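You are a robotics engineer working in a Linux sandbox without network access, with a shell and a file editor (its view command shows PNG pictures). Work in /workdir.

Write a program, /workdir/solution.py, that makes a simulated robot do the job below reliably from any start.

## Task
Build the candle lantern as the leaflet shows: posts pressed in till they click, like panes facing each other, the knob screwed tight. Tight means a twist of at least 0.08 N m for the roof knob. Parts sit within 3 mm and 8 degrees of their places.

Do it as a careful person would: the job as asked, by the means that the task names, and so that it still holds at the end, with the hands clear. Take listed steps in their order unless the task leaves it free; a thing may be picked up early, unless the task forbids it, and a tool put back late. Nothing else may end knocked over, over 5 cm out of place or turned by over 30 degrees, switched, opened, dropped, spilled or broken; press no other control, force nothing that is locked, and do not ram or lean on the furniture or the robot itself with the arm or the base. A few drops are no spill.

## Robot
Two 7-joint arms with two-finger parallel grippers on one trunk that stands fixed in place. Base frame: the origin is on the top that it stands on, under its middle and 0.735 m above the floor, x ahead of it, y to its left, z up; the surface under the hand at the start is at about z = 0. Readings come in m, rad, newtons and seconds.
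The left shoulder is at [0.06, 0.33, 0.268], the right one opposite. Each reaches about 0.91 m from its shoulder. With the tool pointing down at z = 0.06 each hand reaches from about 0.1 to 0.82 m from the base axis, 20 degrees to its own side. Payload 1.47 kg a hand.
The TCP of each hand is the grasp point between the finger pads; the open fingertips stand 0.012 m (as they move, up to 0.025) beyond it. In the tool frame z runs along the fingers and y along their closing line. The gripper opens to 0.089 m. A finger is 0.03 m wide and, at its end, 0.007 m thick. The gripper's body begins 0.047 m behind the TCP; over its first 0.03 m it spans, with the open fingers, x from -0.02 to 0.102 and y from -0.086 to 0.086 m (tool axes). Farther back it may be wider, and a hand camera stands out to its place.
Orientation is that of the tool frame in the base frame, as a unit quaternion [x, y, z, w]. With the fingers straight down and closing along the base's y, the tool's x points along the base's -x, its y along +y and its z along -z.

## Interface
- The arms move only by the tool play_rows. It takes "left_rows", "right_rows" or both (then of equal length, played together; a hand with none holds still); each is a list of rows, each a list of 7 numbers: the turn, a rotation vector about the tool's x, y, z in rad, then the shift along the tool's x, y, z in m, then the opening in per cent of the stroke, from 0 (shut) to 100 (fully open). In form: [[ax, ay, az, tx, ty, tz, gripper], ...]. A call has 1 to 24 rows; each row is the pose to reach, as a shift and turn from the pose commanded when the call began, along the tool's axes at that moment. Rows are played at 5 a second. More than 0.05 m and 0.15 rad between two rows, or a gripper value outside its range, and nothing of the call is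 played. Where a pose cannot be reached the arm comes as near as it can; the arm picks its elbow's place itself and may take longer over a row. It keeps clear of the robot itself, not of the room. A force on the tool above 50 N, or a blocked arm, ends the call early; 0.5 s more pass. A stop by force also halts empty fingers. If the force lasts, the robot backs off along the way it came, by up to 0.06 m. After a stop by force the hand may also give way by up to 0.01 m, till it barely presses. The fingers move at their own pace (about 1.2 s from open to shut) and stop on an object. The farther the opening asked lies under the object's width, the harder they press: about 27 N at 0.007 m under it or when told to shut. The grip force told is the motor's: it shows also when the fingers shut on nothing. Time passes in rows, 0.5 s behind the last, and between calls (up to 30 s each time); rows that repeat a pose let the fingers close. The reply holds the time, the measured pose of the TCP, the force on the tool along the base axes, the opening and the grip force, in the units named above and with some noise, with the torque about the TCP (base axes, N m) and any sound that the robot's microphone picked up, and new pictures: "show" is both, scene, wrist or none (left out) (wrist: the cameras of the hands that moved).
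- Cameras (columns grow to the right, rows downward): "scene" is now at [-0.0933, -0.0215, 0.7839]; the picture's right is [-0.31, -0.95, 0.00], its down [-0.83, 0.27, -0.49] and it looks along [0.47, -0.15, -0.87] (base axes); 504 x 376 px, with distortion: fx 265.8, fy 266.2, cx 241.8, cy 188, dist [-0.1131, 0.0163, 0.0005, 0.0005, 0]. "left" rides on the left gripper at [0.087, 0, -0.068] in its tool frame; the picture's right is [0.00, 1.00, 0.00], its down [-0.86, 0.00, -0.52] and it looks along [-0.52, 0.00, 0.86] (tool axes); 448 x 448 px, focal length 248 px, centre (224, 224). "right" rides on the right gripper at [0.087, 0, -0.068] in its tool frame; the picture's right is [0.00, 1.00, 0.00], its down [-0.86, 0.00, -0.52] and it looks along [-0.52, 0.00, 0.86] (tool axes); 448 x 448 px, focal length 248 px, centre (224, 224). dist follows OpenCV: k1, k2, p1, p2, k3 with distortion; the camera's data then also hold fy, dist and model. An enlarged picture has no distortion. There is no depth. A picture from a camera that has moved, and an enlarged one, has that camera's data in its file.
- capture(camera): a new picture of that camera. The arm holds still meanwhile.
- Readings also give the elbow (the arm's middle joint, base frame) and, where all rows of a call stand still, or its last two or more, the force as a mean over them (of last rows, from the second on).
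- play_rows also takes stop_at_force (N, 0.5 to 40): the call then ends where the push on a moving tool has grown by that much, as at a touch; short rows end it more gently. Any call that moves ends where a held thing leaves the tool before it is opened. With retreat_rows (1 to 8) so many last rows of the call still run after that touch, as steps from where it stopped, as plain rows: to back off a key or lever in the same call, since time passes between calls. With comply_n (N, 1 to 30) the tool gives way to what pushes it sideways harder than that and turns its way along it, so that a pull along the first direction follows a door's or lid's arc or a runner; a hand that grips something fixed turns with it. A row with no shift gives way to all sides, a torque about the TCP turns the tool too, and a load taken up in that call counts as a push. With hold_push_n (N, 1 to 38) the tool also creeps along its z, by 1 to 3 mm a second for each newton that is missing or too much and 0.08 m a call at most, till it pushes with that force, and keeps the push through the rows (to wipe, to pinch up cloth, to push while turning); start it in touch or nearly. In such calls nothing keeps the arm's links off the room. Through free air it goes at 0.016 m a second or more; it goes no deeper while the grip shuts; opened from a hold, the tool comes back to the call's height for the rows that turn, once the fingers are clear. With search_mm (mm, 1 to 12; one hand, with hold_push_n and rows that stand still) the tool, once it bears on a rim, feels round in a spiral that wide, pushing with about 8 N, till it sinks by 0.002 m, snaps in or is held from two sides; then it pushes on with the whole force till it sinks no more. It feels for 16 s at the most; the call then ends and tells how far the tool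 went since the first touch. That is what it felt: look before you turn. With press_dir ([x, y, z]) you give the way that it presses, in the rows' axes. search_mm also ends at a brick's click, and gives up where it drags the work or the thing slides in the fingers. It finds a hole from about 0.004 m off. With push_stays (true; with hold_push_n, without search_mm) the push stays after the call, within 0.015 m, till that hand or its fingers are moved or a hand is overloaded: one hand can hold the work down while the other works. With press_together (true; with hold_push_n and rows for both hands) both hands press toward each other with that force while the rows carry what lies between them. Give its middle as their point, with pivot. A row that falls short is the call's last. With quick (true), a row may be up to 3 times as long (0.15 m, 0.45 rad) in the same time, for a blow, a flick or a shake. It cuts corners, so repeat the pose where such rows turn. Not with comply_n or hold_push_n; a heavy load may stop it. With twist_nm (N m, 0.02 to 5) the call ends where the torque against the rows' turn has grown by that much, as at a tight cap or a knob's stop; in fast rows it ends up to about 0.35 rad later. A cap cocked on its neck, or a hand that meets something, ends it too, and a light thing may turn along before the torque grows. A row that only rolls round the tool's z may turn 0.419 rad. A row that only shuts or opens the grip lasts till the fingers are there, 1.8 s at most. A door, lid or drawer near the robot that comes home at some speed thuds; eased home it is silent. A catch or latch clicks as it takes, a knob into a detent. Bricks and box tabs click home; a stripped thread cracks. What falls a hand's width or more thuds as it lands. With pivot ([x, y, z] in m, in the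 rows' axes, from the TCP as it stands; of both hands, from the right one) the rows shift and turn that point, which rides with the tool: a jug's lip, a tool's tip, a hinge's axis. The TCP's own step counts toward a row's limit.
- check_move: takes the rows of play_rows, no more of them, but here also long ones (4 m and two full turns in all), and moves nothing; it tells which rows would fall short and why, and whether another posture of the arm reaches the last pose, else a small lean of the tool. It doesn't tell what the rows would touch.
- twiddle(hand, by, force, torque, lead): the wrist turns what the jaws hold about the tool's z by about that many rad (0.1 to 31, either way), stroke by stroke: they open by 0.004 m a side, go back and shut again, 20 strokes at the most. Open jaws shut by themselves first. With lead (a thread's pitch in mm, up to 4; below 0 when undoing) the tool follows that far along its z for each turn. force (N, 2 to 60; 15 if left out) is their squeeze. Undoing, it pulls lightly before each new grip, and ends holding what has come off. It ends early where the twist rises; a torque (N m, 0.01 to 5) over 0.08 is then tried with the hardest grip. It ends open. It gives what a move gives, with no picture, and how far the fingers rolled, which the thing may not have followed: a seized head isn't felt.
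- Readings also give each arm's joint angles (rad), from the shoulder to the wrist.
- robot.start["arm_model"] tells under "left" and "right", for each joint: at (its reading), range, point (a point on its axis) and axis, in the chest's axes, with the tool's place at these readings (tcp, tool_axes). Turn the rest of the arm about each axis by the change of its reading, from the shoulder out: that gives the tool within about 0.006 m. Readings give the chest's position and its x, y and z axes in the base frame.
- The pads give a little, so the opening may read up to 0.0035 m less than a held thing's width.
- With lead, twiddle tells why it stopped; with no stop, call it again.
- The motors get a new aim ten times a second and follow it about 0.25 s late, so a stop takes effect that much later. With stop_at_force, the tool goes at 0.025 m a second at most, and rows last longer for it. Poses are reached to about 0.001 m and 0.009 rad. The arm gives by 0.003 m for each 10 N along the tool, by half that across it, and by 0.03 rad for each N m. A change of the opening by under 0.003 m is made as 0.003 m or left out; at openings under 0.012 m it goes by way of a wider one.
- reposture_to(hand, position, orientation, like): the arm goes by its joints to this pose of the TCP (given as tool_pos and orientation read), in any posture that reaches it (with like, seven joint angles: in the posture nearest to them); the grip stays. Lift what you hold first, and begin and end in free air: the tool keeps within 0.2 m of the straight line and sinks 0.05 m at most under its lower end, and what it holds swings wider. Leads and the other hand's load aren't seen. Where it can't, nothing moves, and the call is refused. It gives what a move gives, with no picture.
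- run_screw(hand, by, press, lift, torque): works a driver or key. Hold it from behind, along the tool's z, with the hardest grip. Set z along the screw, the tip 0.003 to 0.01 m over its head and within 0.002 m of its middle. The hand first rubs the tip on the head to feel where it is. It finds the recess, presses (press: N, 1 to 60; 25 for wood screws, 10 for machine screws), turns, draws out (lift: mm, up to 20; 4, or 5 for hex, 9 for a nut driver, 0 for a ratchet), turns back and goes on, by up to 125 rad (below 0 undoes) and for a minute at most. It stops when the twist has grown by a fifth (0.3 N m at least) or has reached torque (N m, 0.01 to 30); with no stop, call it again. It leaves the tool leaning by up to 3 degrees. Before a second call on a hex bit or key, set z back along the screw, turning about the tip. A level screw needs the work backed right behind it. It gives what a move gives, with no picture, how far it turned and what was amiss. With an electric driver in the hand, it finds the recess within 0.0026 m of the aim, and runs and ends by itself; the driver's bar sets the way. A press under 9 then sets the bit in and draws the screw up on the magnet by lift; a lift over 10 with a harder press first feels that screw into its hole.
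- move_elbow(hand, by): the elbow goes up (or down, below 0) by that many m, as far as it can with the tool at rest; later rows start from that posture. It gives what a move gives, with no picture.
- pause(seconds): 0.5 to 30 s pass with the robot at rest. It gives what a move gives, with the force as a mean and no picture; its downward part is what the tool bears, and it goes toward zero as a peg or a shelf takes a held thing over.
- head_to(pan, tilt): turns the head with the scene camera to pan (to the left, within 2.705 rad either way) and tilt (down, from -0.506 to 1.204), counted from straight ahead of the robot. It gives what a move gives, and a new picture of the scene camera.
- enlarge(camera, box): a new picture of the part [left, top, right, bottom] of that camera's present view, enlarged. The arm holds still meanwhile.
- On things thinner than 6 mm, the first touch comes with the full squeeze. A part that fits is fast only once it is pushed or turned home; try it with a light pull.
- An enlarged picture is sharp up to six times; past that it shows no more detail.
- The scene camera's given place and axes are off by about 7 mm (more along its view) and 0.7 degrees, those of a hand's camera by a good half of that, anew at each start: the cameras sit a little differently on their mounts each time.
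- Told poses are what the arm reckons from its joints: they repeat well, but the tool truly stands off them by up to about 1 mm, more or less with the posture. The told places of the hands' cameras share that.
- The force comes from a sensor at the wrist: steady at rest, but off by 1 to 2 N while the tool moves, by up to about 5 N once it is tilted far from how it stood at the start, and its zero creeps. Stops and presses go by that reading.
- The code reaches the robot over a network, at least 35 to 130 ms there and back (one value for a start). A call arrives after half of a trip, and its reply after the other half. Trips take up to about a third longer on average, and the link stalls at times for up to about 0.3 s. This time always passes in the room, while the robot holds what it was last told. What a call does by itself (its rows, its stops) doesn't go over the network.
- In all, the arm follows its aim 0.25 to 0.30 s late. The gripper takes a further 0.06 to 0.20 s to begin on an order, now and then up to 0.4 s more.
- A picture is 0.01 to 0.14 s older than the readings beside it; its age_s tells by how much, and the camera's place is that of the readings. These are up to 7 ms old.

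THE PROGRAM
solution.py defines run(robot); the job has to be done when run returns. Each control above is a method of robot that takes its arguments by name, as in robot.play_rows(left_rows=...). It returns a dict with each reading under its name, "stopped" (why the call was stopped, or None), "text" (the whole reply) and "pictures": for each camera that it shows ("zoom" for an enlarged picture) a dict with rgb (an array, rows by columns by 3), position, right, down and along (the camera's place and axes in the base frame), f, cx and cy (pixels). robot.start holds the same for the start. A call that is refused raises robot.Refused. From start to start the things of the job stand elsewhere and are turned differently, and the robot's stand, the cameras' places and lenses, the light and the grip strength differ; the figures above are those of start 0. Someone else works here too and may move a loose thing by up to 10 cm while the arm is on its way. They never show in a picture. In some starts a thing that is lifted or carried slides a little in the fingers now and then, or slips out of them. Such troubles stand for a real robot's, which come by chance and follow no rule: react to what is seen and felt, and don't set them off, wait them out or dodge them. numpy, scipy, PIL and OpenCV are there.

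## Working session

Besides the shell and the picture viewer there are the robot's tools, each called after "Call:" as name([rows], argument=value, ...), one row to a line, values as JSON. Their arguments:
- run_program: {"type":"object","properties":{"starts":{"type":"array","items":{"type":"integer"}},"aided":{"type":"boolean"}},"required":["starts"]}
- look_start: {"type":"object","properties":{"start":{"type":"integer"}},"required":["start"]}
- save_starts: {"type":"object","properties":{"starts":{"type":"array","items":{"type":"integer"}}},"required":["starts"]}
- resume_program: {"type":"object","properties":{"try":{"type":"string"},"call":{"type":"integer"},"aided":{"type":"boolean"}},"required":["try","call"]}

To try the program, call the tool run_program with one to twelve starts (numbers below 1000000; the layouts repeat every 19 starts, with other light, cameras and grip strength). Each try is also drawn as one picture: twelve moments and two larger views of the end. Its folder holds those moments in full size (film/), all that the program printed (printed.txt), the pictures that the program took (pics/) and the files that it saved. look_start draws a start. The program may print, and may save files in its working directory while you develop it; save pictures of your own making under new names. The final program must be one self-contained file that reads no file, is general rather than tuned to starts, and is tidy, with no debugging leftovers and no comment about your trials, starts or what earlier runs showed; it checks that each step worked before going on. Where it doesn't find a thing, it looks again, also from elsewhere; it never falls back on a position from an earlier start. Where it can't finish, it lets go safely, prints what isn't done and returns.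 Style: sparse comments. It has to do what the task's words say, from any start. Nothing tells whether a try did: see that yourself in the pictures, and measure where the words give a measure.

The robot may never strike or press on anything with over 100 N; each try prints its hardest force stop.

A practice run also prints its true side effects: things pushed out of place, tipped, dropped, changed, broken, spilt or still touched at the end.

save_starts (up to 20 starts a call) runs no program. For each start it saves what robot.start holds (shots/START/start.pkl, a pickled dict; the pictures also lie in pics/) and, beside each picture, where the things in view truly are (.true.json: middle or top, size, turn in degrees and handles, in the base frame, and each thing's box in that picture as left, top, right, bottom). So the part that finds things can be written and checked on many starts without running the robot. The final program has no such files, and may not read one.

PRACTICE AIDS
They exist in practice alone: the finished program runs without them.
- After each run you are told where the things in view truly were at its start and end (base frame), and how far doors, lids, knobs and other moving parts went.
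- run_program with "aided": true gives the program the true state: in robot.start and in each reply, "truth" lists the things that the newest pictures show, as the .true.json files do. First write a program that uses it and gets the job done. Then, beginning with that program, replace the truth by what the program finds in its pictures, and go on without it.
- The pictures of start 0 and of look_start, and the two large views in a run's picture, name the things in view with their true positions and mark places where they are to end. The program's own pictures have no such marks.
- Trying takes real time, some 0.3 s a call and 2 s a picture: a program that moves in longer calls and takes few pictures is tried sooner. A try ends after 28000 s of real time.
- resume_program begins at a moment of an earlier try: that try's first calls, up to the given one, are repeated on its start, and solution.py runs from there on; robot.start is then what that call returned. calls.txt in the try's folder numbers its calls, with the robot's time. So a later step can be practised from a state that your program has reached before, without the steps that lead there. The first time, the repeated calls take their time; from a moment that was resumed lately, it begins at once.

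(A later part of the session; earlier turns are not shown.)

```bash
cd /workdir && W=600 dev/lg2.sh 033_start231 033_start233 033_start235 | head -c 14000
```

```text
=== 033_start231
orange pane | k031 [0.736 0.039 0.059] tilt 2 e [0.6 0.5 -0.4] tilt 2 | L fit | !DROP [0.71 0.05 0.21] | k033 [0.654 -0.021 0.011] tilt 89 e [0.2 -0.1 -0.3] tilt 90 | R stage | k035 [0.655 -0.021 0.011] tilt 89 e [0.1 1. -0.4] tilt 90 | L stage | k037 [0.656 -0.021 0.011] tilt 90 e [0.8 0.1 -0.2] tilt 90 | R stage | k039 [0.657 -0.021 0.011] tilt 89 e [0.2 0.6 -0.3] tilt 90 | L stage | k042 [0.658 -0.021 0.011] tilt 90 e [0.1 1.3 -0.2] tilt 90 | R stage | k044 [0.659 -0.021 0.011] tilt 90 e [0.8 0.4 -0.3] tilt 90 | L stage | k047 [0.66 -0.021 0.011] tilt 89 e [0.7 1.3 -0.4] tilt 90 | R stage
=== 033_start233
orange pane | k038 [0.734 0.038 0.059] tilt 2 e [-0.7 -0.4 -0.5] tilt 2 | L fit | !DROP [0.6 0.09 0.37] | k041 [0.785 0.16 0.029] tilt 90 e [-0.7 7.1 -1.5] tilt 90 | !no hand can get at  | k043 [0.785 0.166 0.011] tilt 89 e [-0.7 13.1 -18.9] tilt 90 | !no hand can get at  | ...
=== 033_start235
orange pane | k025 [0.735 0.038 0.059] tilt 2 e [0.1 -0.4 -0.4] tilt 2 | L fit | !DROP [0.67 0.07 0.29] | k027 [0.769 0.099 0.011] tilt 89 e [0.2 0.2 0.] tilt 90 | R stage | k031 [0.769 0.099 0.011] tilt 90 e [-0.4 0. -0.1] tilt 90 | L stage | k034 [0.768 0.099 0.011] tilt 89 e [0.2 -0.7 -0.4] tilt 90 | L stage | k037 [0.768 0.099 0.011] tilt 90 e [-0.3 -0.5 -0.4] tilt 90 | L stage | k042 [0.767 0.099 0.011] tilt 89 e [0. -0.8 -0.2] tilt 90 | L stage | k046 [0.766 0.099 0.011] tilt 89 e [-0.2 -0.9 -0.1] tilt 90 | L stage | k049 [0.765 0.099 0.011] tilt 90 e [0.3 -0.7 -0.4] tilt 90 | L stage
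```

```bash
cd /workdir && cat src/f_kinds.py src/h_plans.py
```

```text
# ---------------------------------------------------------------- how each part is taken and where it goes

class Grasps(NamedTuple):
    """Tool poses in a part's frame, with their costs and the part's width between the jaws."""
    tools: np.ndarray
    costs: np.ndarray
    width: float
    squeeze: float


def grasps(width, heights, spins, depths, leans=(0,), squeeze=7, asides=(0,)):
    """Fingers down the part's axis, spun about it, then leaned about a point `depth` beyond the TCP."""
    tools, costs = zip(*[
        (pose((aside * MM, 0, height * MM)) @ spin(z=angle) @ spin(y=np.pi + lean) @ pose(-UP * depth * MM),
         2 * abs(lean) + 0.05 * (depth - depths[0] + abs(aside)) + 0.01 * abs(height - heights[0]))
        for height, angle, depth, lean, aside in itertools.product(heights, spins, depths, leans, asides)])
    return Grasps(np.array(tools), np.array(costs), width * MM, squeeze * MM)


def shallow(shape, family):
    """Those of the grasps that leave the shape clear of the gripper's body."""
    clear = carry(inverse(family.tools), shape.points)[..., 2].min(-1) > -40 * MM
    return family._replace(tools=family.tools[clear], costs=family.costs[clear])


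def both_ways(*angles):
    return [sign * angle for angle in angles for sign in (1, -1)]


def touches(face, width=10):
    """Fingertips set on a pane's face, that toward its y (1) or the other (-1)."""
    tools, costs = zip(*[
        (pose(MM * np.array([x, 1.5 * face, PANE_TOP / 2 + z])) @ spin(x=face * QUARTER) @ spin(z=angle) @ spin(y=lean)
         @ pose((15 * MM * np.sign(lean), 0, -tip_reach(width * MM))), abs(lean) + 0.01 * np.hypot(x, z))
        for x, z in ((0, 0), (0, 25), (0, -25), (18, 0), (-18, 0))
        for angle in circuit(12) for lean in (0, *both_ways(0.4, 0.8))])
    return Grasps(np.array(tools), np.array(costs), width * MM, 0)


def end_to_end(length, depths, cant):
    """Grasps that close along a round part's axis, or `cant` off it."""
    middle = pose(UP * length * MM / 2)
    tools, costs = zip(*[(middle @ spin(z=angle) @ spin(x=QUARTER) @ spin(x=off) @ spin(z=roll)
                          @ pose((aside * MM, 0, -depth * MM)), 0.05 * (depth - depths[0] + abs(aside)))
                         for angle in circuit(24) for off in (0, -cant, cant) for roll in circuit(2)
                         for depth in depths for aside in (0, -6, 6)])
    return Grasps(np.array(tools), np.array(costs), length * MM, 7 * MM)


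class Kind(NamedTuple):
    seats: list         # its places, in the frame of what bears it
    turns: int          # headings in which it fits a seat
    guide: Shape        # what pictures show of the seat's surroundings
    entry: float        # height over the seat at which it begins to go in
    sunk: float         # height under which it surely is in
    upright: Grasps     # grasps to fit it with
    fallen: Grasps      # grasps to stand it up with, or to offer it to the other hand
    fastening: str = ""
    spare: tuple = ()   # further grasps that only serve to move it


CANDLE_KIND = Kind([pose(UP * BASE_TOP * MM)], 24, BASE, (RING_TOP - BASE_TOP) * MM, 3 * MM,
                   grasps(2 * CANDLE_RADIUS, [12], circuit(24), [19], squeeze=4),
                   grasps(2 * CANDLE_RADIUS, [10], circuit(24), [22, 25], both_ways(0.3, 0.6), squeeze=4))
POST_KIND = Kind(POST_SEATS, 4, BASE, TENON * MM, 6 * MM,
                 grasps(18, [POST_TOP - 57], circuit(4), [12]),
                 grasps(18, [90, 65], circuit(4), [18, 21, 24, 27], both_ways(0.5, 0.8, 1.05, 1.3, QUARTER)),
                 "press", (grasps(18, [40, 25, 103], circuit(4), [18, 21, 24], both_ways(1.05, 1.3, QUARTER, 1.85, 2.1)),))
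PANE_KIND = Kind(PANE_SEATS, 2, FRAME, (SHOULDER - TENON) * MM, 25 * MM,
                 grasps(3, [PANE_TOP - 30, PANE_TOP - 14], circuit(2), [12], [0, *both_ways(0.15, 0.3, 0.45, 0.6)],
                        asides=(0, -14, 14)),
                 grasps(2 * PANE_HALF, [45, 30, 60, 18, 70, 80, 9], both_ways(QUARTER),
                        tip_reach(2 * PANE_HALF * MM) / MM - np.array([10, 6, 3, 0]), both_ways(QUARTER), squeeze=5))
PANE_CORNERS = grasps(3, [PANE_TOP - 14], circuit(2), [12], [0, *both_ways(0.15, 0.3, 0.45)], asides=both_ways(28, 36))
PANE_ON_EDGE = shallow(WHITE_PANE, grasps(3, [40, 50, 25, 13, 3], circuit(2), [12],
                                          [*both_ways(1.2, 1.4, QUARTER, 1.9, 2.3, 2.7), np.pi],
                                          asides=(0, *both_ways(12, 24, 34))))
ROOF_KIND = Kind([pose(UP * (BASE_TOP - TENON + SHOULDER) * MM)], 4, FRAME, (POST_TOP - SHOULDER) * MM, 4 * MM,
                 grasps(28, [33], circuit(24), [20]),
                 grasps(28, [35], circuit(24), [22], both_ways(0.3, 0.6)))
KNOB_KIND = Kind([pose(UP * CHIMNEY_TOP * MM)], 24, ROOF, (STUD_TOP - CHIMNEY_TOP) * MM, 8.3 * MM,
                 grasps(2 * KNOB_RADIUS, [20], circuit(24), [16]),
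                 grasps(2 * KNOB_RADIUS, [20], circuit(24), [15, 19, 23], both_ways(0.3, 0.55, 0.8, 1.05, 1.4)),
                 "screw", (end_to_end(KNOB_TOP, [16, 19], 0.3),
                           grasps(2 * KNOB_RADIUS, [17], circuit(36), [20, 23], both_ways(2.1, 2.3, 2.5))))


class Part(Thing):
    def __init__(self, name, shape, kind, host):
        super().__init__(name, shape)
        self.kind, self.host = kind, host
        self.seat = None
        self.attempts, self.troubles, self.tried = 0, 0, []
        self.fastened = not kind.fastening


# ---------------------------------------------------------------- plans

LEAST_ROOM = 0.4 * MM
LIFT = 25 * MM
HOVER = 15 * MM
RELEASE = 12 * MM
PART_WAY = 45 * MM  # how far out of its seat a pane stays while fingers hold its corner
CHANGE_OF_HANDS = 1.0
FIT, SET_DOWN, HAND_OVER, SLIDE = "fit", "set down", "hand over", "slide"


class Way(NamedTuple):
    """Grasps and places to choose among."""
    aim: str
    hands: list
    family: Grasps
    host: Thing
    places: list        # in the host's frame
    entry: float = 0    # how far over its place the part may first touch


class Plan(NamedTuple):
    cost: float
    aim: str
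    hand: Hand
    grasp: np.ndarray   # the tool in the part's frame
    width: float
    squeeze: float
    opening: float
    run_up: float
    host: Thing
    place: np.ndarray
    entry: float


def run_up(part, grasp, width):
    """How far behind the grasp the fingertips are clear of the part."""
    nearest = carry(inverse(grasp), part.shape.points)[..., 2].min(-1)
    return np.clip(tip_reach(width) - nearest + 0.02, 0.045, 0.09)


def effort(hand, stops, widths, things):
    """What it costs to have the hand at all of the stops (stop, option, 4, 4); inf where it can't be."""
    joints, strain = zip(*[hand.chain.solve(tools) for tools in stops])
    cost = np.mean(strain, axis=0) + 0.08 * norm(joints[0] - hand.reading("joint angles"))
    for tools, angles in zip(stops, joints):
        cost += 2 * repeats(tools, hand.missed, 0.06)
        able = np.flatnonzero(np.isfinite(cost))
        if len(able):
            room = room_for_arm(hand, tools[able], angles[able], widths, things)
            cost[able] += np.where(room > LEAST_ROOM, np.square(np.maximum(0, 1.5 - room / 0.01)), np.inf)
    return cost


def best_plan(scene, hand, part, way, margin):
    family, places = way.family, np.array(way.places)
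    things, staying = scene.obstacles(part), scene.obstacles(part, scene.giver)
    opening = min(family.width + 2 * margin, STROKE - 6 * MM)
    back = run_up(part, family.tools, family.width)
    picks = part.pose @ family.tools
    lift = LIFT + SAG if scene.giver.pose is None else 0
    stops = np.array([picks, backed(picks, back / 2), backed(picks, back), raised(picks, lift)])
    downward, costs = picks[:, 2, 2] < -0.2, np.full(len(picks), np.inf)
    if downward.any():
        costs[downward] = family.costs[downward] + effort(hand, stops[:, downward], [family.width, opening], things)
    costs += 1.5 * repeats(picks, part.tried, 0.025)
    g, p = (index.ravel() for index in np.meshgrid(np.argsort(costs)[:100], np.arange(len(places))))
    drops = way.host.pose @ places[p] @ family.tools[g]
    usable = np.isfinite(costs[g]) & (drops[:, 2, 2] < 0.1)
    if way.aim == HAND_OVER:
        usable &= drops[:, 1, 2] * hand.outward < -0.3
    if not usable.any():
        return None
    g, p, drops = g[usable], p[usable], drops[usable]
    joints, strain = hand.chain.solve(drops)
    rough = costs[g] + strain + 0.08 * norm(joints - hand.chain.solve(picks)[0][g])
    if part in scene.posts:
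        rough -= 0.5 * norm(drops[:, :2, 3] - hand.chain.shoulder[:2])
    order = np.argsort(rough)[:np.isfinite(rough).sum()][:480]
    for first in range(0, len(order), 60):
        k = order[first:first + 60]
        stops = [drops[k], backed(drops[k], back[g[k]]), raised(drops[k], way.entry + HOVER + SAG)]
        if way.aim == SLIDE:
            stops += [nudged(drops[k], share * step_to(drops[k], picks[g[k]])) for share in (0.2, 0.4, 0.6, 0.8)]
        total = rough[k] + effort(hand, stops, [family.width, min(opening, family.width + RELEASE)], staying)
        if np.isfinite(total.min()):
            best = k[total.argmin()]
            return Plan(total.min() + CHANGE_OF_HANDS * hand.parked, way.aim, hand, family.tools[g[best]], family.width,
                        family.squeeze, opening, back[g[best]], way.host, places[p[best]], way.entry)
    return None


def first_plan(scene, part, ways):
    for way, margin in ((way, margin) for way in ways if len(way.places) for margin in (10 * MM, 4 * MM)):
        plans = [best_plan(scene, hand, part, way, margin) for hand in way.hands]
        debug('   plans', way.aim, margin, [plan and round(float(plan.cost), 2) for plan in plans], level=2)
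        if any(plans):
            return min(filter(None, plans), key=lambda plan: plan.cost)
    return None


def ways_onward(scene, hands, part, seats):
    """Ways to fit the part, then ways to get it upright."""
    kind = part.kind
    yield Way(FIT, hands, kind.upright, part.host, seats, kind.entry)
    if part in scene.panes:
        for hand in sorted(hands, key=lambda hand: norm(part.middle - hand.chain.shoulder)):
            offers = [pose((0.42, hand.outward * 0.04, 0.25)) @ spin(x=hand.outward * tilt) @ spin(z=angle)
                      for tilt, count in ((QUARTER / 2, 4), (QUARTER, 2)) for angle in circuit(count) + QUARTER]
            yield from (Way(HAND_OVER, [hand], family, scene.table, offers) for family in (PANE_ON_EDGE, kind.fallen))
        yield Way(SET_DOWN, hands, PANE_CORNERS, part.host, raised(seats, PART_WAY), kind.entry - PART_WAY)
    elif part in scene.posts:
        yield Way(SET_DOWN, hands, kind.fallen, part.host, seats, kind.entry)
    else:
        spots = [flat(spot, angle) for spot in scene.free_spots(part) for angle in circuit(8)]
        yield Way(SET_DOWN, hands, kind.fallen, scene.table, spots)


def plan_from(place, scene, hands, part, seats):
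    """The plan that there would be for the part if it lay at that place."""
    here, part.pose = part.pose, place
    plan = first_plan(scene, part, ways_onward(scene, hands, part, seats))
    part.pose = here
    return plan


def plan_removal(scene, hands, part, seats):
    """A plan to lay the part in a clear place from which there is a way onward; an upended knob goes on its side."""
    upended = part is scene.knob and tilt_of(part.pose) > 115 * DEG
    for attitudes in [[spin(x=95 * DEG) @ spin(z=roll) for roll in circuit(9)]] * int(upended) + [[part.pose]]:
        places = [scene.settled(part, flat(spot, angle) @ shifted(attitude, -carry(attitude, part.shape.middle)))
                  for spot in scene.free_spots(part) for angle in circuit(6) for attitude in attitudes]
        options = []
        for _ in range(1 if upended else 10):
            plan = first_plan(scene, part, [Way(SET_DOWN, hands, family, scene.table, places)
                                            for family in (part.kind.upright, part.kind.fallen, *part.kind.spare)])
            if plan is None:
                break
            onward = plan if upended else plan_from(plan.place, scene, hands, part, seats)
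            options += [(plan.cost + onward.cost, plan)] if onward else []
            places = [place for place in places if not np.allclose(place, plan.place)]
        if options:
            return min(options, key=lambda option: option[0])[1]
    return None


def plan_slide(scene, hands, part, seats):
    """A plan to draw a lying pane to a roomier place, if possible to one where it can be taken."""
    shape, things = part.shape, scene.obstacles(part, scene.table, scene.board)
    face = np.sign(part.pose[2, 1])
    normal, family = face * part.pose[:3, 1], touches(face)
    if normal[2] < 0.7:
        return None
    levelling = np.r_[0, 0, 0, unit(np.cross(normal, UP)) * np.arccos(min(1, normal[2]))]
    start = scene.settled(part, nudged(part.pose, levelling, shape.middle))
    steps = np.array([[*(far * compass(way)), 0, 0, angle] for way in circuit(16) for far in (0.03, 0.06, 0.1, 0.15)
                      for angle in (0, *both_ways(0.3, 0.7))])
    paths = [scene.settled(part, nudged(start, share * steps, shape.middle)) for share in np.linspace(0, 1, 9)]
    room, ends = np.array([room_for(shape, poses, things) for poses in paths]), paths[-1]
    reach = np.min([norm(carry(ends, shape.middle) - hand.chain.shoulder) for hand in hands], axis=0)
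    costs = (norm(steps[:, :3]) * (4 + 40 * (room < 0).mean(0)) + 0.5 * np.abs(steps[:, 5]) - 25 * room[-1]
             + 15 * np.maximum(0, reach - 0.68))
    snagged = (room < np.minimum(np.maximum.accumulate(room) - MM / 2, 3 * MM)).any(0)
    costs[snagged | (np.max(paths, axis=0)[:, 2, 3] > start[2, 3] + MM)] = np.inf
    ends = ends[np.argsort(costs)[:min(40, np.isfinite(costs).sum())]]
    useful = (end for end in ends if plan_from(end, scene, hands, part, seats))
    return first_plan(scene, part, (Way(SLIDE, hands, family, scene.table, [end])
                                    for end in itertools.chain(useful, ends[:5])))


def choose_plan(scene, hands, part, seats):
    detour = plan_slide if part in scene.panes else plan_removal
    plan = plan_from(part.pose, scene, hands, part, seats) or detour(scene, hands, part, seats)
    if plan is None:
        raise Trouble(f"no hand can get at the {part.name}")
    part.tried.append(part.pose @ plan.grasp)
    return plan


def vantage(scene, hand, part, distance, earlier):
    """The cost and the tool pose of a good view of the part, unlike the earlier ones."""
    ways = np.array([np.cos(tilt) * UP + np.sin(tilt) * compass(a) for tilt in (0.3, 0.55, 0.8) for a in circuit(10)])
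    places, normals, _, _ = part.shape.surface(60)
    places, normals = carry(part.pose, places), normals @ part.pose[:3, :3].T
    shown = []
    for way in ways:
        eye = part.middle + distance * way
        hidden = np.any([blocked(carry(inverse(place), eye), carry(inverse(place), places), shape.bulk, -MM)
                         for shape, place in scene.sights(part)], axis=0)
        shown.append(np.maximum(0, normals @ way)[~hidden].sum())
    costs = 2.5 * (1 - np.array(shown) / max(*shown, 1e-9))
    for view in earlier:
        costs += 12 * np.maximum(0, ways @ unit(view.camera[:3, 3] - part.middle) - 0.65)
    way, ahead, reach = (grid.ravel() for grid in np.meshgrid(range(len(ways)), circuit(8), (1, 1.3)))
    tools = hand.aimed(part.middle + (distance * reach)[:, None] * ways[way], part.middle, compass(ahead).T)
    joints, strain = hand.chain.solve(tools)
    costs = costs[way] + strain + 2 * (reach - 1) + tilt_of(tools @ spin(y=np.pi)) ** 2
    costs += 2 * repeats(tools, hand.missed, 0.12)
    costs += CHANGE_OF_HANDS if hand.parked else 0.25 * norm(joints - hand.reading("joint angles"))
    order = np.argsort(costs)[:np.isfinite(costs).sum()]
    for first in range(0, len(order), 30):
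        k = order[first:first + 30]
        clear = k[room_for_arm(hand, tools[k], joints[k], [STROKE], scene.obstacles()) > 0.025]
        if len(clear):
            return costs[clear[0]], tools[clear[0]]
    return np.inf, None
```

```bash
cd /workdir && cat src/i_job.py
```

```text
# ---------------------------------------------------------------- the job

SIDE_STIFFNESS, PUSH_STIFFNESS, TURN_GIVE = 6700, 2200, 0.03
FEELING, DRAWING, TIGHTENING, THREAD_PITCH = 6.5, 5, 0.12, 1 * MM
MOST_ATTEMPTS = 12
OVERVIEW_AIMS = ((0.29, 0.18, 0.31, 0.03, 0.8), (0.5, 0.2, 0.62, 0.03, 0.8), (0.4, -0.05, 0.46, 0.12, 0.6))
UNSEEN = Thing("things not yet seen", Shape([block((100, 900), (-380, 380), (0, 135))]), pose())


class Builder:
    def __init__(self, robot):
        self.hands = [Hand(robot, side) for side in ("left", "right")]
        self.scene = Scene(self.hands)
        self.unseen = [UNSEEN]

    # -------- moving

    def go(self, hand, tool):
        for other in self.hands:
            if other is not hand and not other.holding:
                self.park(other)
        hand.parked = False
        travel(hand, tool, self.scene.obstacles(hand.holding) + self.unseen)

    def park(self, hand):
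        """Takes the hand aside, from where its camera sees the other hand's work."""
        if not hand.parked:
            side, hand.opening = hand.outward, STROKE
            travel(hand, pose((0.34, side * 0.47, 0.34)) @ spin(z=-side * 1.3) @ spin(y=np.pi - 0.55),
                   self.scene.obstacles() + self.unseen)
            hand.parked = True

    def picture_from(self, hand, tool, points=None, margin=12 * MM):
        hand.opening = STROKE
        self.go(hand, tool)
        hand.rest()
        return hand.look(points, margin)

    # -------- looking

    def pictures(self, hand, aims, points=None):
        """Pictures for those of the aims, each (eye, target, ahead), that the hand can get to."""
        views = []
        for aim in aims:
            try:
                views.append(self.picture_from(hand, hand.aimed(*aim), points))
            except Trouble as trouble:
                print(f"One view left out: {trouble}.")
                debug('TROUBLE view', trouble)
        return views

    def overview(self, height):
        views = []
        for hand in sorted(self.hands, key=lambda hand: hand.parked):
            side = hand.outward
            own = self.pictures(hand, [((x, side * y, height), (tx, side * ty, 0), compass(side * a))
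                                       for x, y, tx, ty, a in OVERVIEW_AIMS])
            if own:
                hand.cast[:] = colour_cast(own)
            views += own
        return views

    def survey(self):
        """Finds the things, and corrects both cameras' mounts and both arms' reckoning by the base."""
        scene = self.scene
        for hand in self.hands:
            hand.line(raised(hand.tool, 0.36 - hand.tool[2, 3]), 0.04)
        large, views = [scene.board, scene.leaflet, scene.roof, scene.base], []
        for height in (0.45, 0.48, 0.42):
            views += self.overview(height)
            if all([scene.find(thing, views) for thing in large]):
                break
        if scene.board.lost or scene.base.lost:
            raise Trouble("the base on its board was not found")
        seen = {hand: self.calibrate(hand) for hand in sorted(self.hands, key=lambda hand: hand.parked)}
        one, other = seen.values()
        scene.base.pose = scene.settled(scene.base, nudged(one, step_to(one, other) / 2))
        for hand, place in seen.items():
            hand.offset = (scene.base.pose - place)[:3, 3]
        for thing in [*large[:3], *scene.posts, *scene.panes, scene.candle, scene.knob]:
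            scene.find(thing, views, hints=[] if thing.lost else [thing.pose])
        scene.note_holders()
        self.unseen = []

    def calibrate(self, hand):
        """Corrects the mount of the hand's camera; returns the base's pose as that hand sees it."""
        base, views, support = self.scene.base, [], 0
        for extra in (0, 0.6):
            aims = []
            for angle, tilt in ((0.1, 0.55), (1.6, 0.3), (3.1, 0.2), (4.4, 0.55), (3.0, 0.6)):
                ahead = compass(hand.outward * (angle + extra))
                eye = base.middle + (0.285 + extra / 20) * (np.cos(tilt) * UP - np.sin(tilt) * ahead)
                aims.append((eye, base.middle, ahead))
            views += self.pictures(hand, aims, base.points)
            if len(views) >= 4:
                hand.mount[:] = np.eye(4)
                place, support = calibrate(views, hand.mount, base.pose, self.scene.sights(base))
                debug('calibrated', hand.side, show(place), show(hand.mount), round(support, 2))
                if support > 0.42:
                    break
        if support < 0.3:
            raise Trouble(f"the {hand.side} camera does not show the base clearly")
        base.pose = place
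        return place

    def inspect(self, part, distance, count, zoom, earlier=()):
        """The earlier views of the part and so many more from other sides."""
        views = list(earlier)
        for _ in range(count):
            options = [(*vantage(self.scene, hand, part, distance, views), hand) for hand in self.hands]
            cost, tool, hand = min(options, key=lambda option: option[0])
            if tool is None:
                raise Trouble(f"there is no view of the {part.name}")
            views.append(self.picture_from(hand, tool, part.points if zoom else None, 20 * MM))
        return views

    def search(self):
        """Looks over the whole table again for the parts that are not yet fitted."""
        scene = self.scene
        loose = [part for part in scene.parts if part.seat is None]
        for part in loose:
            if part.lost and part.pose is not None:
                part.pose = scene.settled(part, part.pose)
        views = self.overview(0.4)
        for part in loose:
            part.lost = part.lost or not scene.find(part, views, part.around(0.02), hints=[part.pose])
        for part in loose:
            areas = [(WORK_AREA, 0.025), (scene.base.around(0.07), 0.17)]
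            areas += [] if part.pose is None else [(part.around(0.1), 0.05)]
            for area, slack in areas if part.lost else ():
                scene.find(part, views, area, slack, hints=scene.seat_poses(part) if part.lost else [part.pose])

    def locate(self, part):
        """Sets the part's pose by close views, searching ever more widely if it is not where it was."""
        scene = self.scene

        def seats():
            return [T for T in scene.seat_poses(part) if norm((T - part.pose)[:2, 3]) < 0.04]

        def close_by():
            views = []
            for _ in range(3):
                middle, axis = part.middle, part.pose[:3, 2]
                views = self.inspect(part, 0.16 + part.shape.radius, 2, zoom=True, earlier=views[-2:])
                if not scene.find(part, views, part.around(0.025), 0.025, [part.pose, *seats()], least_support=0.3):
                    return False
                if norm(part.middle - middle) < 8 * MM and part.pose[:3, 2] @ axis > 0.95:
                    break
            return True

        def near_by():
            return scene.find(part, self.inspect(part, 0.3, 3, zoom=False), part.around(0.2), 0.025, seats())

        if part.lost or not (close_by() or near_by() and close_by()):
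            part.lost = True
            self.search()
            if not part.lost and not close_by():
                part.lost = True
                part.vacant.append(part.middle)
        if part.lost:
            raise Trouble(f"the {part.name} was not found")

    def confirm(self, view, part, doubt, least_support):
        """Checks by one picture that the part is where it is thought to be, and takes its pose from that."""
        others = self.scene.sights(part)
        place, support = refine([view], part.shape, part.pose, doubt, others)
        moved = norm(carry(place, part.shape.points) - part.points).max()
        debug('   confirm', part.name, 'moved %.1f support %.2f' % (moved / MM, support), show(place))
        sketch('confirm_' + part.name, [view], [(part.shape, place)], others)
        if support < least_support or moved > 6 * MM:
            raise Trouble(f"the {part.name} is not where it was")
        part.pose = place

    def sight_in(self, hand, part, plan):
        """Measures, in the same pictures, how the part sits in the hand and where its seat is."""
        scene, host, guide = self.scene, plan.host, part.kind.guide
        tool, target = hand.tool, host.pose @ plan.place
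        part.pose = tool @ hand.held
        foot = part.shape.points[part.shape.points[:, 2] < MM]
        rim = carry(raised(target, plan.entry), foot)
        views, side_view = [hand.look(np.r_[part.points, rim], 25 * MM)], None
        if part in scene.posts + scene.panes:
            near = carry(part.pose, foot)
            k = norm(near - views[0].camera[:3, 3]).argmin()
            views.append(hand.look(np.array([near[k], rim[k]]), 20 * MM))
            side_view = next(other for other in self.hands if other is not hand).look(part.points - SAG / 2 * UP, SAG)
            side_view.covers += views[0].covers + scene.sights(part)
        hand.held = measure_hold(views, side_view, part.shape, tool, hand.held, hand.width, firm=plan.aim == FIT)
        part.pose = tool @ hand.held
        if host is not scene.table:
            others = scene.sights(host, *(scene.posts if guide is FRAME else []))
            place, support = refine(views, guide, host.pose, (1.2, 1.2, 0.4, 0, 0, 0.7), others)
            debug('   guide', np.round(step_to(host.pose, place) / ([MM] * 3 + [DEG] * 3), 2), 'support %.2f' % support, show(place))
            if support < 0.18:
                raise Trouble(f"the {host.name} is not where it was")
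            scene.move_host(host, place)
        sketch('hand_' + part.name, views + [side_view] * bool(side_view), [(part.shape, part.pose), (guide, host.pose)], [])

    # -------- handling

    def take(self, part, plan):
        hand = plan.hand
        hand.opening = plan.opening
        self.go(hand, backed(part.pose @ plan.grasp, plan.run_up))
        hand.rest()
        view = hand.look(part.points)
        if self.scene.credit(part, part.pose, [view]) > 0.4:
            self.confirm(view, part, (1.5, 1.5, 0.5, 0.5, 0.5, 1), 0.25)
        tool = part.pose @ plan.grasp
        hand.settle(backed(tool, plan.run_up), MM)
        if hand.line(backed(tool, 8 * MM), 5 * MM, stop_at_force=6) or hand.line(tool, 2 * MM, stop_at_force=6):
            if norm(step_to(hand.tool, tool)[:3]) > 3 * MM:
                hand.line(backed(tool, plan.run_up))
                raise Trouble(f"the fingers met something on their way to the {part.name}")
        if part in self.scene.panes and plan.width > PANE_HALF * MM:
            growth = tip_reach(plan.width) - tip_reach(plan.opening)
            if hand.line(backed(tool, -growth - 5 * MM), MM, stop_at_force=3):
                hand.line(backed(hand.tool, growth - MM))
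        debug('   at grasp', np.round(step_to(hand.tool, tool) / ([MM] * 3 + [DEG] * 3), 2), hand.load)
        hand.free = hand.load
        hand.grip(max(0, plan.width - plan.squeeze))
        debug('   gripped', hand.width, hand.reading('grasp_force'), hand.load)
        if not max(plan.width - 3.5 * MM, hand.opening + 1.2 * MM) < hand.width < plan.width + 2.5 * MM:
            hand.grip(plan.opening)
            hand.line(backed(tool, plan.run_up))
            raise Trouble(f"the {part.name} was not between the fingers")
        hand.holding, hand.sounds = part, ""
        hand.held = shifted(inverse(plan.grasp), (inverse(hand.tool) @ tool)[:3, 3] * [1, 0, 1])
        hand.way_back = plan._replace(aim=SET_DOWN, host=self.scene.table, place=part.pose, entry=0.02)

    def hand_over(self, plan, seats):
        """Holds the part up for the other hand to take; returns the plan by which that hand fits it."""
        scene, giver, part = self.scene, plan.hand, plan.hand.holding
        self.lift_clear(giver)
        self.go(giver, plan.place @ inverse(giver.held))
        giver.rest()
        self.sight_in(giver, part, plan)
        scene.giver.shape, scene.giver.pose, scene.giver.lost = gripper(giver.width), giver.tool, False
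        try:
            takers = [hand for hand in self.hands if hand is not giver]
            plan = first_plan(scene, part, [next(ways_onward(scene, takers, part, seats))])
            if plan is None:
                raise Trouble(f"the other hand cannot take the {part.name} over")
            self.take(part, plan)
        finally:
            scene.giver.pose = None
        plan.hand.way_back, giver.holding = plan, None
        self.let_go(giver)
        self.park(giver)
        return plan

    def slide(self, part, plan):
        """Draws a lying pane to the plan's place with the fingertips on top of it."""
        hand, start, end = plan.hand, part.pose @ plan.grasp, plan.place @ plan.grasp
        hand.opening = plan.width
        self.go(hand, backed(start, plan.run_up))
        hand.line(backed(start, 20 * MM))
        if hand.line(backed(start, -12 * MM), 2 * MM, stop_at_force=3):
            for stop in between(start, end, 0.015):
                stretch = between(hand.tool, raised(stop, hand.tool[2, 3] - stop[2, 3]), 4 * MM, 0.04)
                hand.play([*[hand.tool] * 3, *stretch], hold_push_n=DRAWING, press_dir=(-hand.tool[2, :3]).tolist())
            debug('   slid', np.round(step_to(hand.tool, end) / ([MM] * 3 + [DEG] * 3), 2), hand.load)
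            part.pose = plan.place
        hand.line(backed(hand.tool, plan.run_up), 0.012)

    def lift_clear(self, hand):
        part = hand.holding
        heights = LIFT * np.arange(1, 6)
        room = room_for(part.shape, raised(hand.tool @ hand.held, heights), self.scene.obstacles(part))
        hand.line(raised(hand.tool, heights[np.argmax(room > 8 * MM)] + SAG), 0.01)

    def lower(self, hand, place, entry, sunk, lowest):
        """Feels what the hand holds down into its place; returns whether it came to rest between `sunk` and `lowest`.

        Side loads are given way to. Where it sits on a rim, it is lifted and set a little away from that rim.
        """
        goal = place @ inverse(hand.held)
        hand.line(raised(goal, entry + HOVER))
        hand.line(raised(goal, entry + 9 * MM))
        hand.free = hand.load
        hand.line(raised(goal, entry + 4 * MM))
        last, stuck, hops = np.inf, 0, 0
        for _ in range(90):
            here, push = hand.tool @ hand.held, hand.push
            height = here[2, 3] - place[2, 3]
            debug('     feel', np.round(step_to(place, here) / ([MM] * 3 + [DEG] * 3), 2), push, level=2)
            if norm((here - place)[:2, 3]) > 6 * MM or height < lowest:
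                break
            if height < sunk and push[2] > 3.5:
                debug('   lowered', np.round(step_to(place, here) / ([MM] * 3 + [DEG] * 3), 2), push, hand.sounds)
                return True
            stuck, last = stuck + 1 if push[2] > 3.5 and last - height < 0.4 * MM else 0, height
            centre = carry(inverse(hand.tool), here[:3, 3] + UP * np.clip(entry - height, 0, entry) / 2)
            arm = hand.tool[:3, :3] @ centre
            side, twist = push[:3] * [1, 1, 0], push[3:] - np.cross(arm, push[:3])
            if stuck < 2:
                give = 1 / SIDE_STIFFNESS + TURN_GIVE * arm[2] ** 2
                step = 0.8 * np.r_[give * side * (norm(side) > 0.6), TURN_GIVE * twist * (norm(twist) > 0.07)]
                sliding = push[2] < 1.5 and 20 * MM < height < entry - 8 * MM
                step[2] = -8 * MM if sliding else (push[2] - FEELING) / PUSH_STIFFNESS
                hand.play(between(hand.tool, nudged(hand.tool, step, centre), 4 * MM))
                continue
            away = np.cross(twist, UP) / push[2]
            away = away if norm(away) > 0.014 else side if norm(side) > 0.6 else compass(2.4 * hops)
            debug('   BLOCKED %.1f' % (height / MM), push, away)
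            hops, stuck = hops + 1, 0
            if hops > 7:
                break
            hand.play([raised(hand.tool, push[2] / PUSH_STIFFNESS + 2 * MM)])
            hand.line(shifted(goal, (here - place)[:3, 3] + 0.8 * MM * unit(away) + 1.5 * MM * UP))
        hand.line(raised(hand.tool, entry + HOVER + SAG - height), 0.01)
        return False

    def bring(self, plan):
        """Carries what the hand holds to the plan's place and lowers it in."""
        hand, part, taken = plan.hand, plan.hand.holding, plan.hand.held
        sunk = 9 * MM if plan.host is self.scene.table else part.kind.sunk
        lowest = -10 * MM if plan.aim == FIT else -40 * MM
        self.lift_clear(hand)
        for _ in range(3):
            above = raised(plan.host.pose @ plan.place, plan.entry + HOVER + SAG) @ inverse(hand.held)
            if part is self.scene.roof:
                above = above @ pose((-0.075, 0, 0))
            self.go(hand, above)
            hand.rest()
            hand.held = taken
            self.sight_in(hand, part, plan)
            doubt = 0 if plan.aim == FIT else max(0, (hand.tool @ (hand.held - taken))[2, 3])
            if self.lower(hand, plan.host.pose @ plan.place, plan.entry + doubt, sunk, lowest):
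                return
        raise Trouble(f"the {part.name} does not go in")

    def press(self, hand):
        """Pushes straight down in short steps, taking out any side load, till the click."""
        upright = hand.tool
        for _ in range(24):
            push = hand.push
            debug('     press', push.round(2), np.round(step_to(upright, hand.tool) / ([MM] * 3 + [DEG] * 3), 2), level=2)
            if "snap" in hand.sounds or "click" in hand.sounds:
                debug('   snapped', push.round(1), hand.sounds)
                return
            if push[2] > 41:
                break
            step = step_to(hand.tool, upright) + np.r_[push[:3] / SIDE_STIFFNESS, push[3:] * TURN_GIVE]
            step[2] = -min(2.2 * MM, (43 - push[2]) / PUSH_STIFFNESS)
            hand.play([nudged(hand.tool, step)])
        self.let_go(hand)
        raise Trouble("the post did not click")

    def screw(self, hand, place):
        """Turns the knob down in bouts, setting the jaws back on its head after each, till it is tight twice over."""
        knob, hand.holding = hand.holding, None
        knob.pose = hand.tool @ hand.held
        height, tight = knob.pose[2, 3] - place[2, 3], 0
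        head = carry(place, UP * inverse(hand.held)[2, 3])
        for _ in range(9):
            hand.call("twiddle", hand=hand.side, by=10, force=15, torque=TIGHTENING, lead=THREAD_PITCH / MM)
            debug('   twiddled', hand.tool[:3, 3] - head, [l for l in hand.reply['text'].splitlines() if l.startswith(('fingers', 'strokes', 'stopped', 'heard'))])
            hand.opening = max(hand.width, (2 * KNOB_RADIUS + 8) * MM)
            tight = tight + 1 if "rose to the torque" in hand.reply["text"] else 0
            if tight == 2:
                return
            height = max(0, height - hand.reply.get("fingers rolled", 0) / (2 * np.pi) * THREAD_PITCH)
            hand.settle(flat(head + height * UP, yaw_of(hand.tool @ spin(y=np.pi))) @ spin(y=np.pi), 0.7 * MM)
        self.let_go(hand)
        raise Trouble(f"the {knob.name} did not come tight")

    def let_go(self, hand):
        """Takes the load off the tool, opens it and draws it back."""
        if hand.holding:
            for _ in range(5):
                push = hand.push
                if push[2] < 2.5 and norm(push[:2]) < 2.5:
                    break
                rise = 0.8 * min(push[2] - 1, 12) / PUSH_STIFFNESS
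                hand.play([nudged(hand.tool, np.r_[push[:2] / SIDE_STIFFNESS, rise, push[3:] * TURN_GIVE])])
                debug('     ease', hand.push.round(2), level=2)
            hand.holding.pose, hand.holding = hand.tool @ hand.held, None
        plan = hand.way_back
        hand.grip(min(plan.opening, plan.width + RELEASE))
        hand.line(backed(hand.tool, plan.run_up), 0.012)

    def put_back(self):
        for hand in self.hands:
            if hand.holding:
                self.bring(hand.way_back)
                self.let_go(hand)

    def attempt(self, part):
        """Finds the part and takes it one step nearer to its seat; notes the seat if it is then seen in it."""
        scene, kind = self.scene, part.kind
        self.put_back()
        self.locate(part)
        part.seat = scene.seat_under(part) if part.fastened else None
        if part.seat is not None:
            return
        begun = scene.seat_under(part, begun=True) if kind.fastening else None
        seats = scene.free_seats(part) if begun is None else [begun]
        plan = choose_plan(scene, self.hands, part, seats)
        debug('  plan', part.name, plan.hand.side, 'cost %.2f' % plan.cost, 'final' if plan.aim == FIT else 'STAGE ' + plan.aim, show(plan.grasp), '->', plan.host.name, show(plan.place))
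        if plan.aim == SLIDE:
            self.slide(part, plan)
            return
        part.fastened = not kind.fastening
        self.take(part, plan)
        if plan.aim == HAND_OVER:
            plan = self.hand_over(plan, seats)
        if begun is None or plan.aim != FIT:
            self.bring(plan)
        hand, place = plan.hand, plan.host.pose @ plan.place
        if plan.aim == FIT and kind.fastening == "press":
            self.press(hand)
        if plan.aim == FIT and kind.fastening == "screw":
            self.screw(hand, place)
        part.fastened |= plan.aim == FIT
        self.let_go(hand)
        part.pose = place
        if plan.aim == FIT:
            self.confirm(hand.look(part.points), part, (1, 1, 1, 0.7, 0.7, 0.7), 0.48)
            part.seat = scene.seat_under(part)

    def build(self):
        """Fits the parts in order; where one gives trouble twice, another like it has its turn."""
        self.survey()
        for _, alike in itertools.groupby(self.scene.parts, key=lambda part: part.shape):
            waiting = list(alike)
            while waiting:
                part = min(waiting, key=lambda part: part.troubles // 2)
                debug(*(('PART', part.name, _B.update(part=part.name, now=part) or '') if _B.get('now') is not part else (None,)))
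                if part.attempts == MOST_ATTEMPTS:
                    raise Trouble(f"the {part.name} could not be fitted")
                part.attempts += 1
                try:
                    self.attempt(part)
                except Trouble as trouble:
                    print(f"Trying again: {trouble}.")
                    debug('TROUBLE', trouble)
                    part.troubles += 1
                    part.lost |= part.troubles % 3 == 0
                if part.seat is not None:
                    part.pose = part.host.pose @ part.seat
                    waiting.remove(part)

    def withdraw(self):
        """Parks both hands; what could not be put back is lowered till it touches."""
        for hand in self.hands:
            if hand.holding:
                hand.line(raised(hand.tool, -hand.tool[2, 3]), 5 * MM, stop_at_force=4)
                self.let_go(hand)
            self.park(hand)


def run(robot):
    builder = Builder(robot)
    watch(builder)
    for stage in (builder.build, builder.put_back, builder.withdraw):
        try:
            stage()
        except Trouble as trouble:
            print(f"Stopped: {trouble}.")
    missing = [part.name for part in builder.scene.parts if part.seat is None]
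    print(f"Not done: {', '.join(missing)}." if missing else "The lantern is built.")
```

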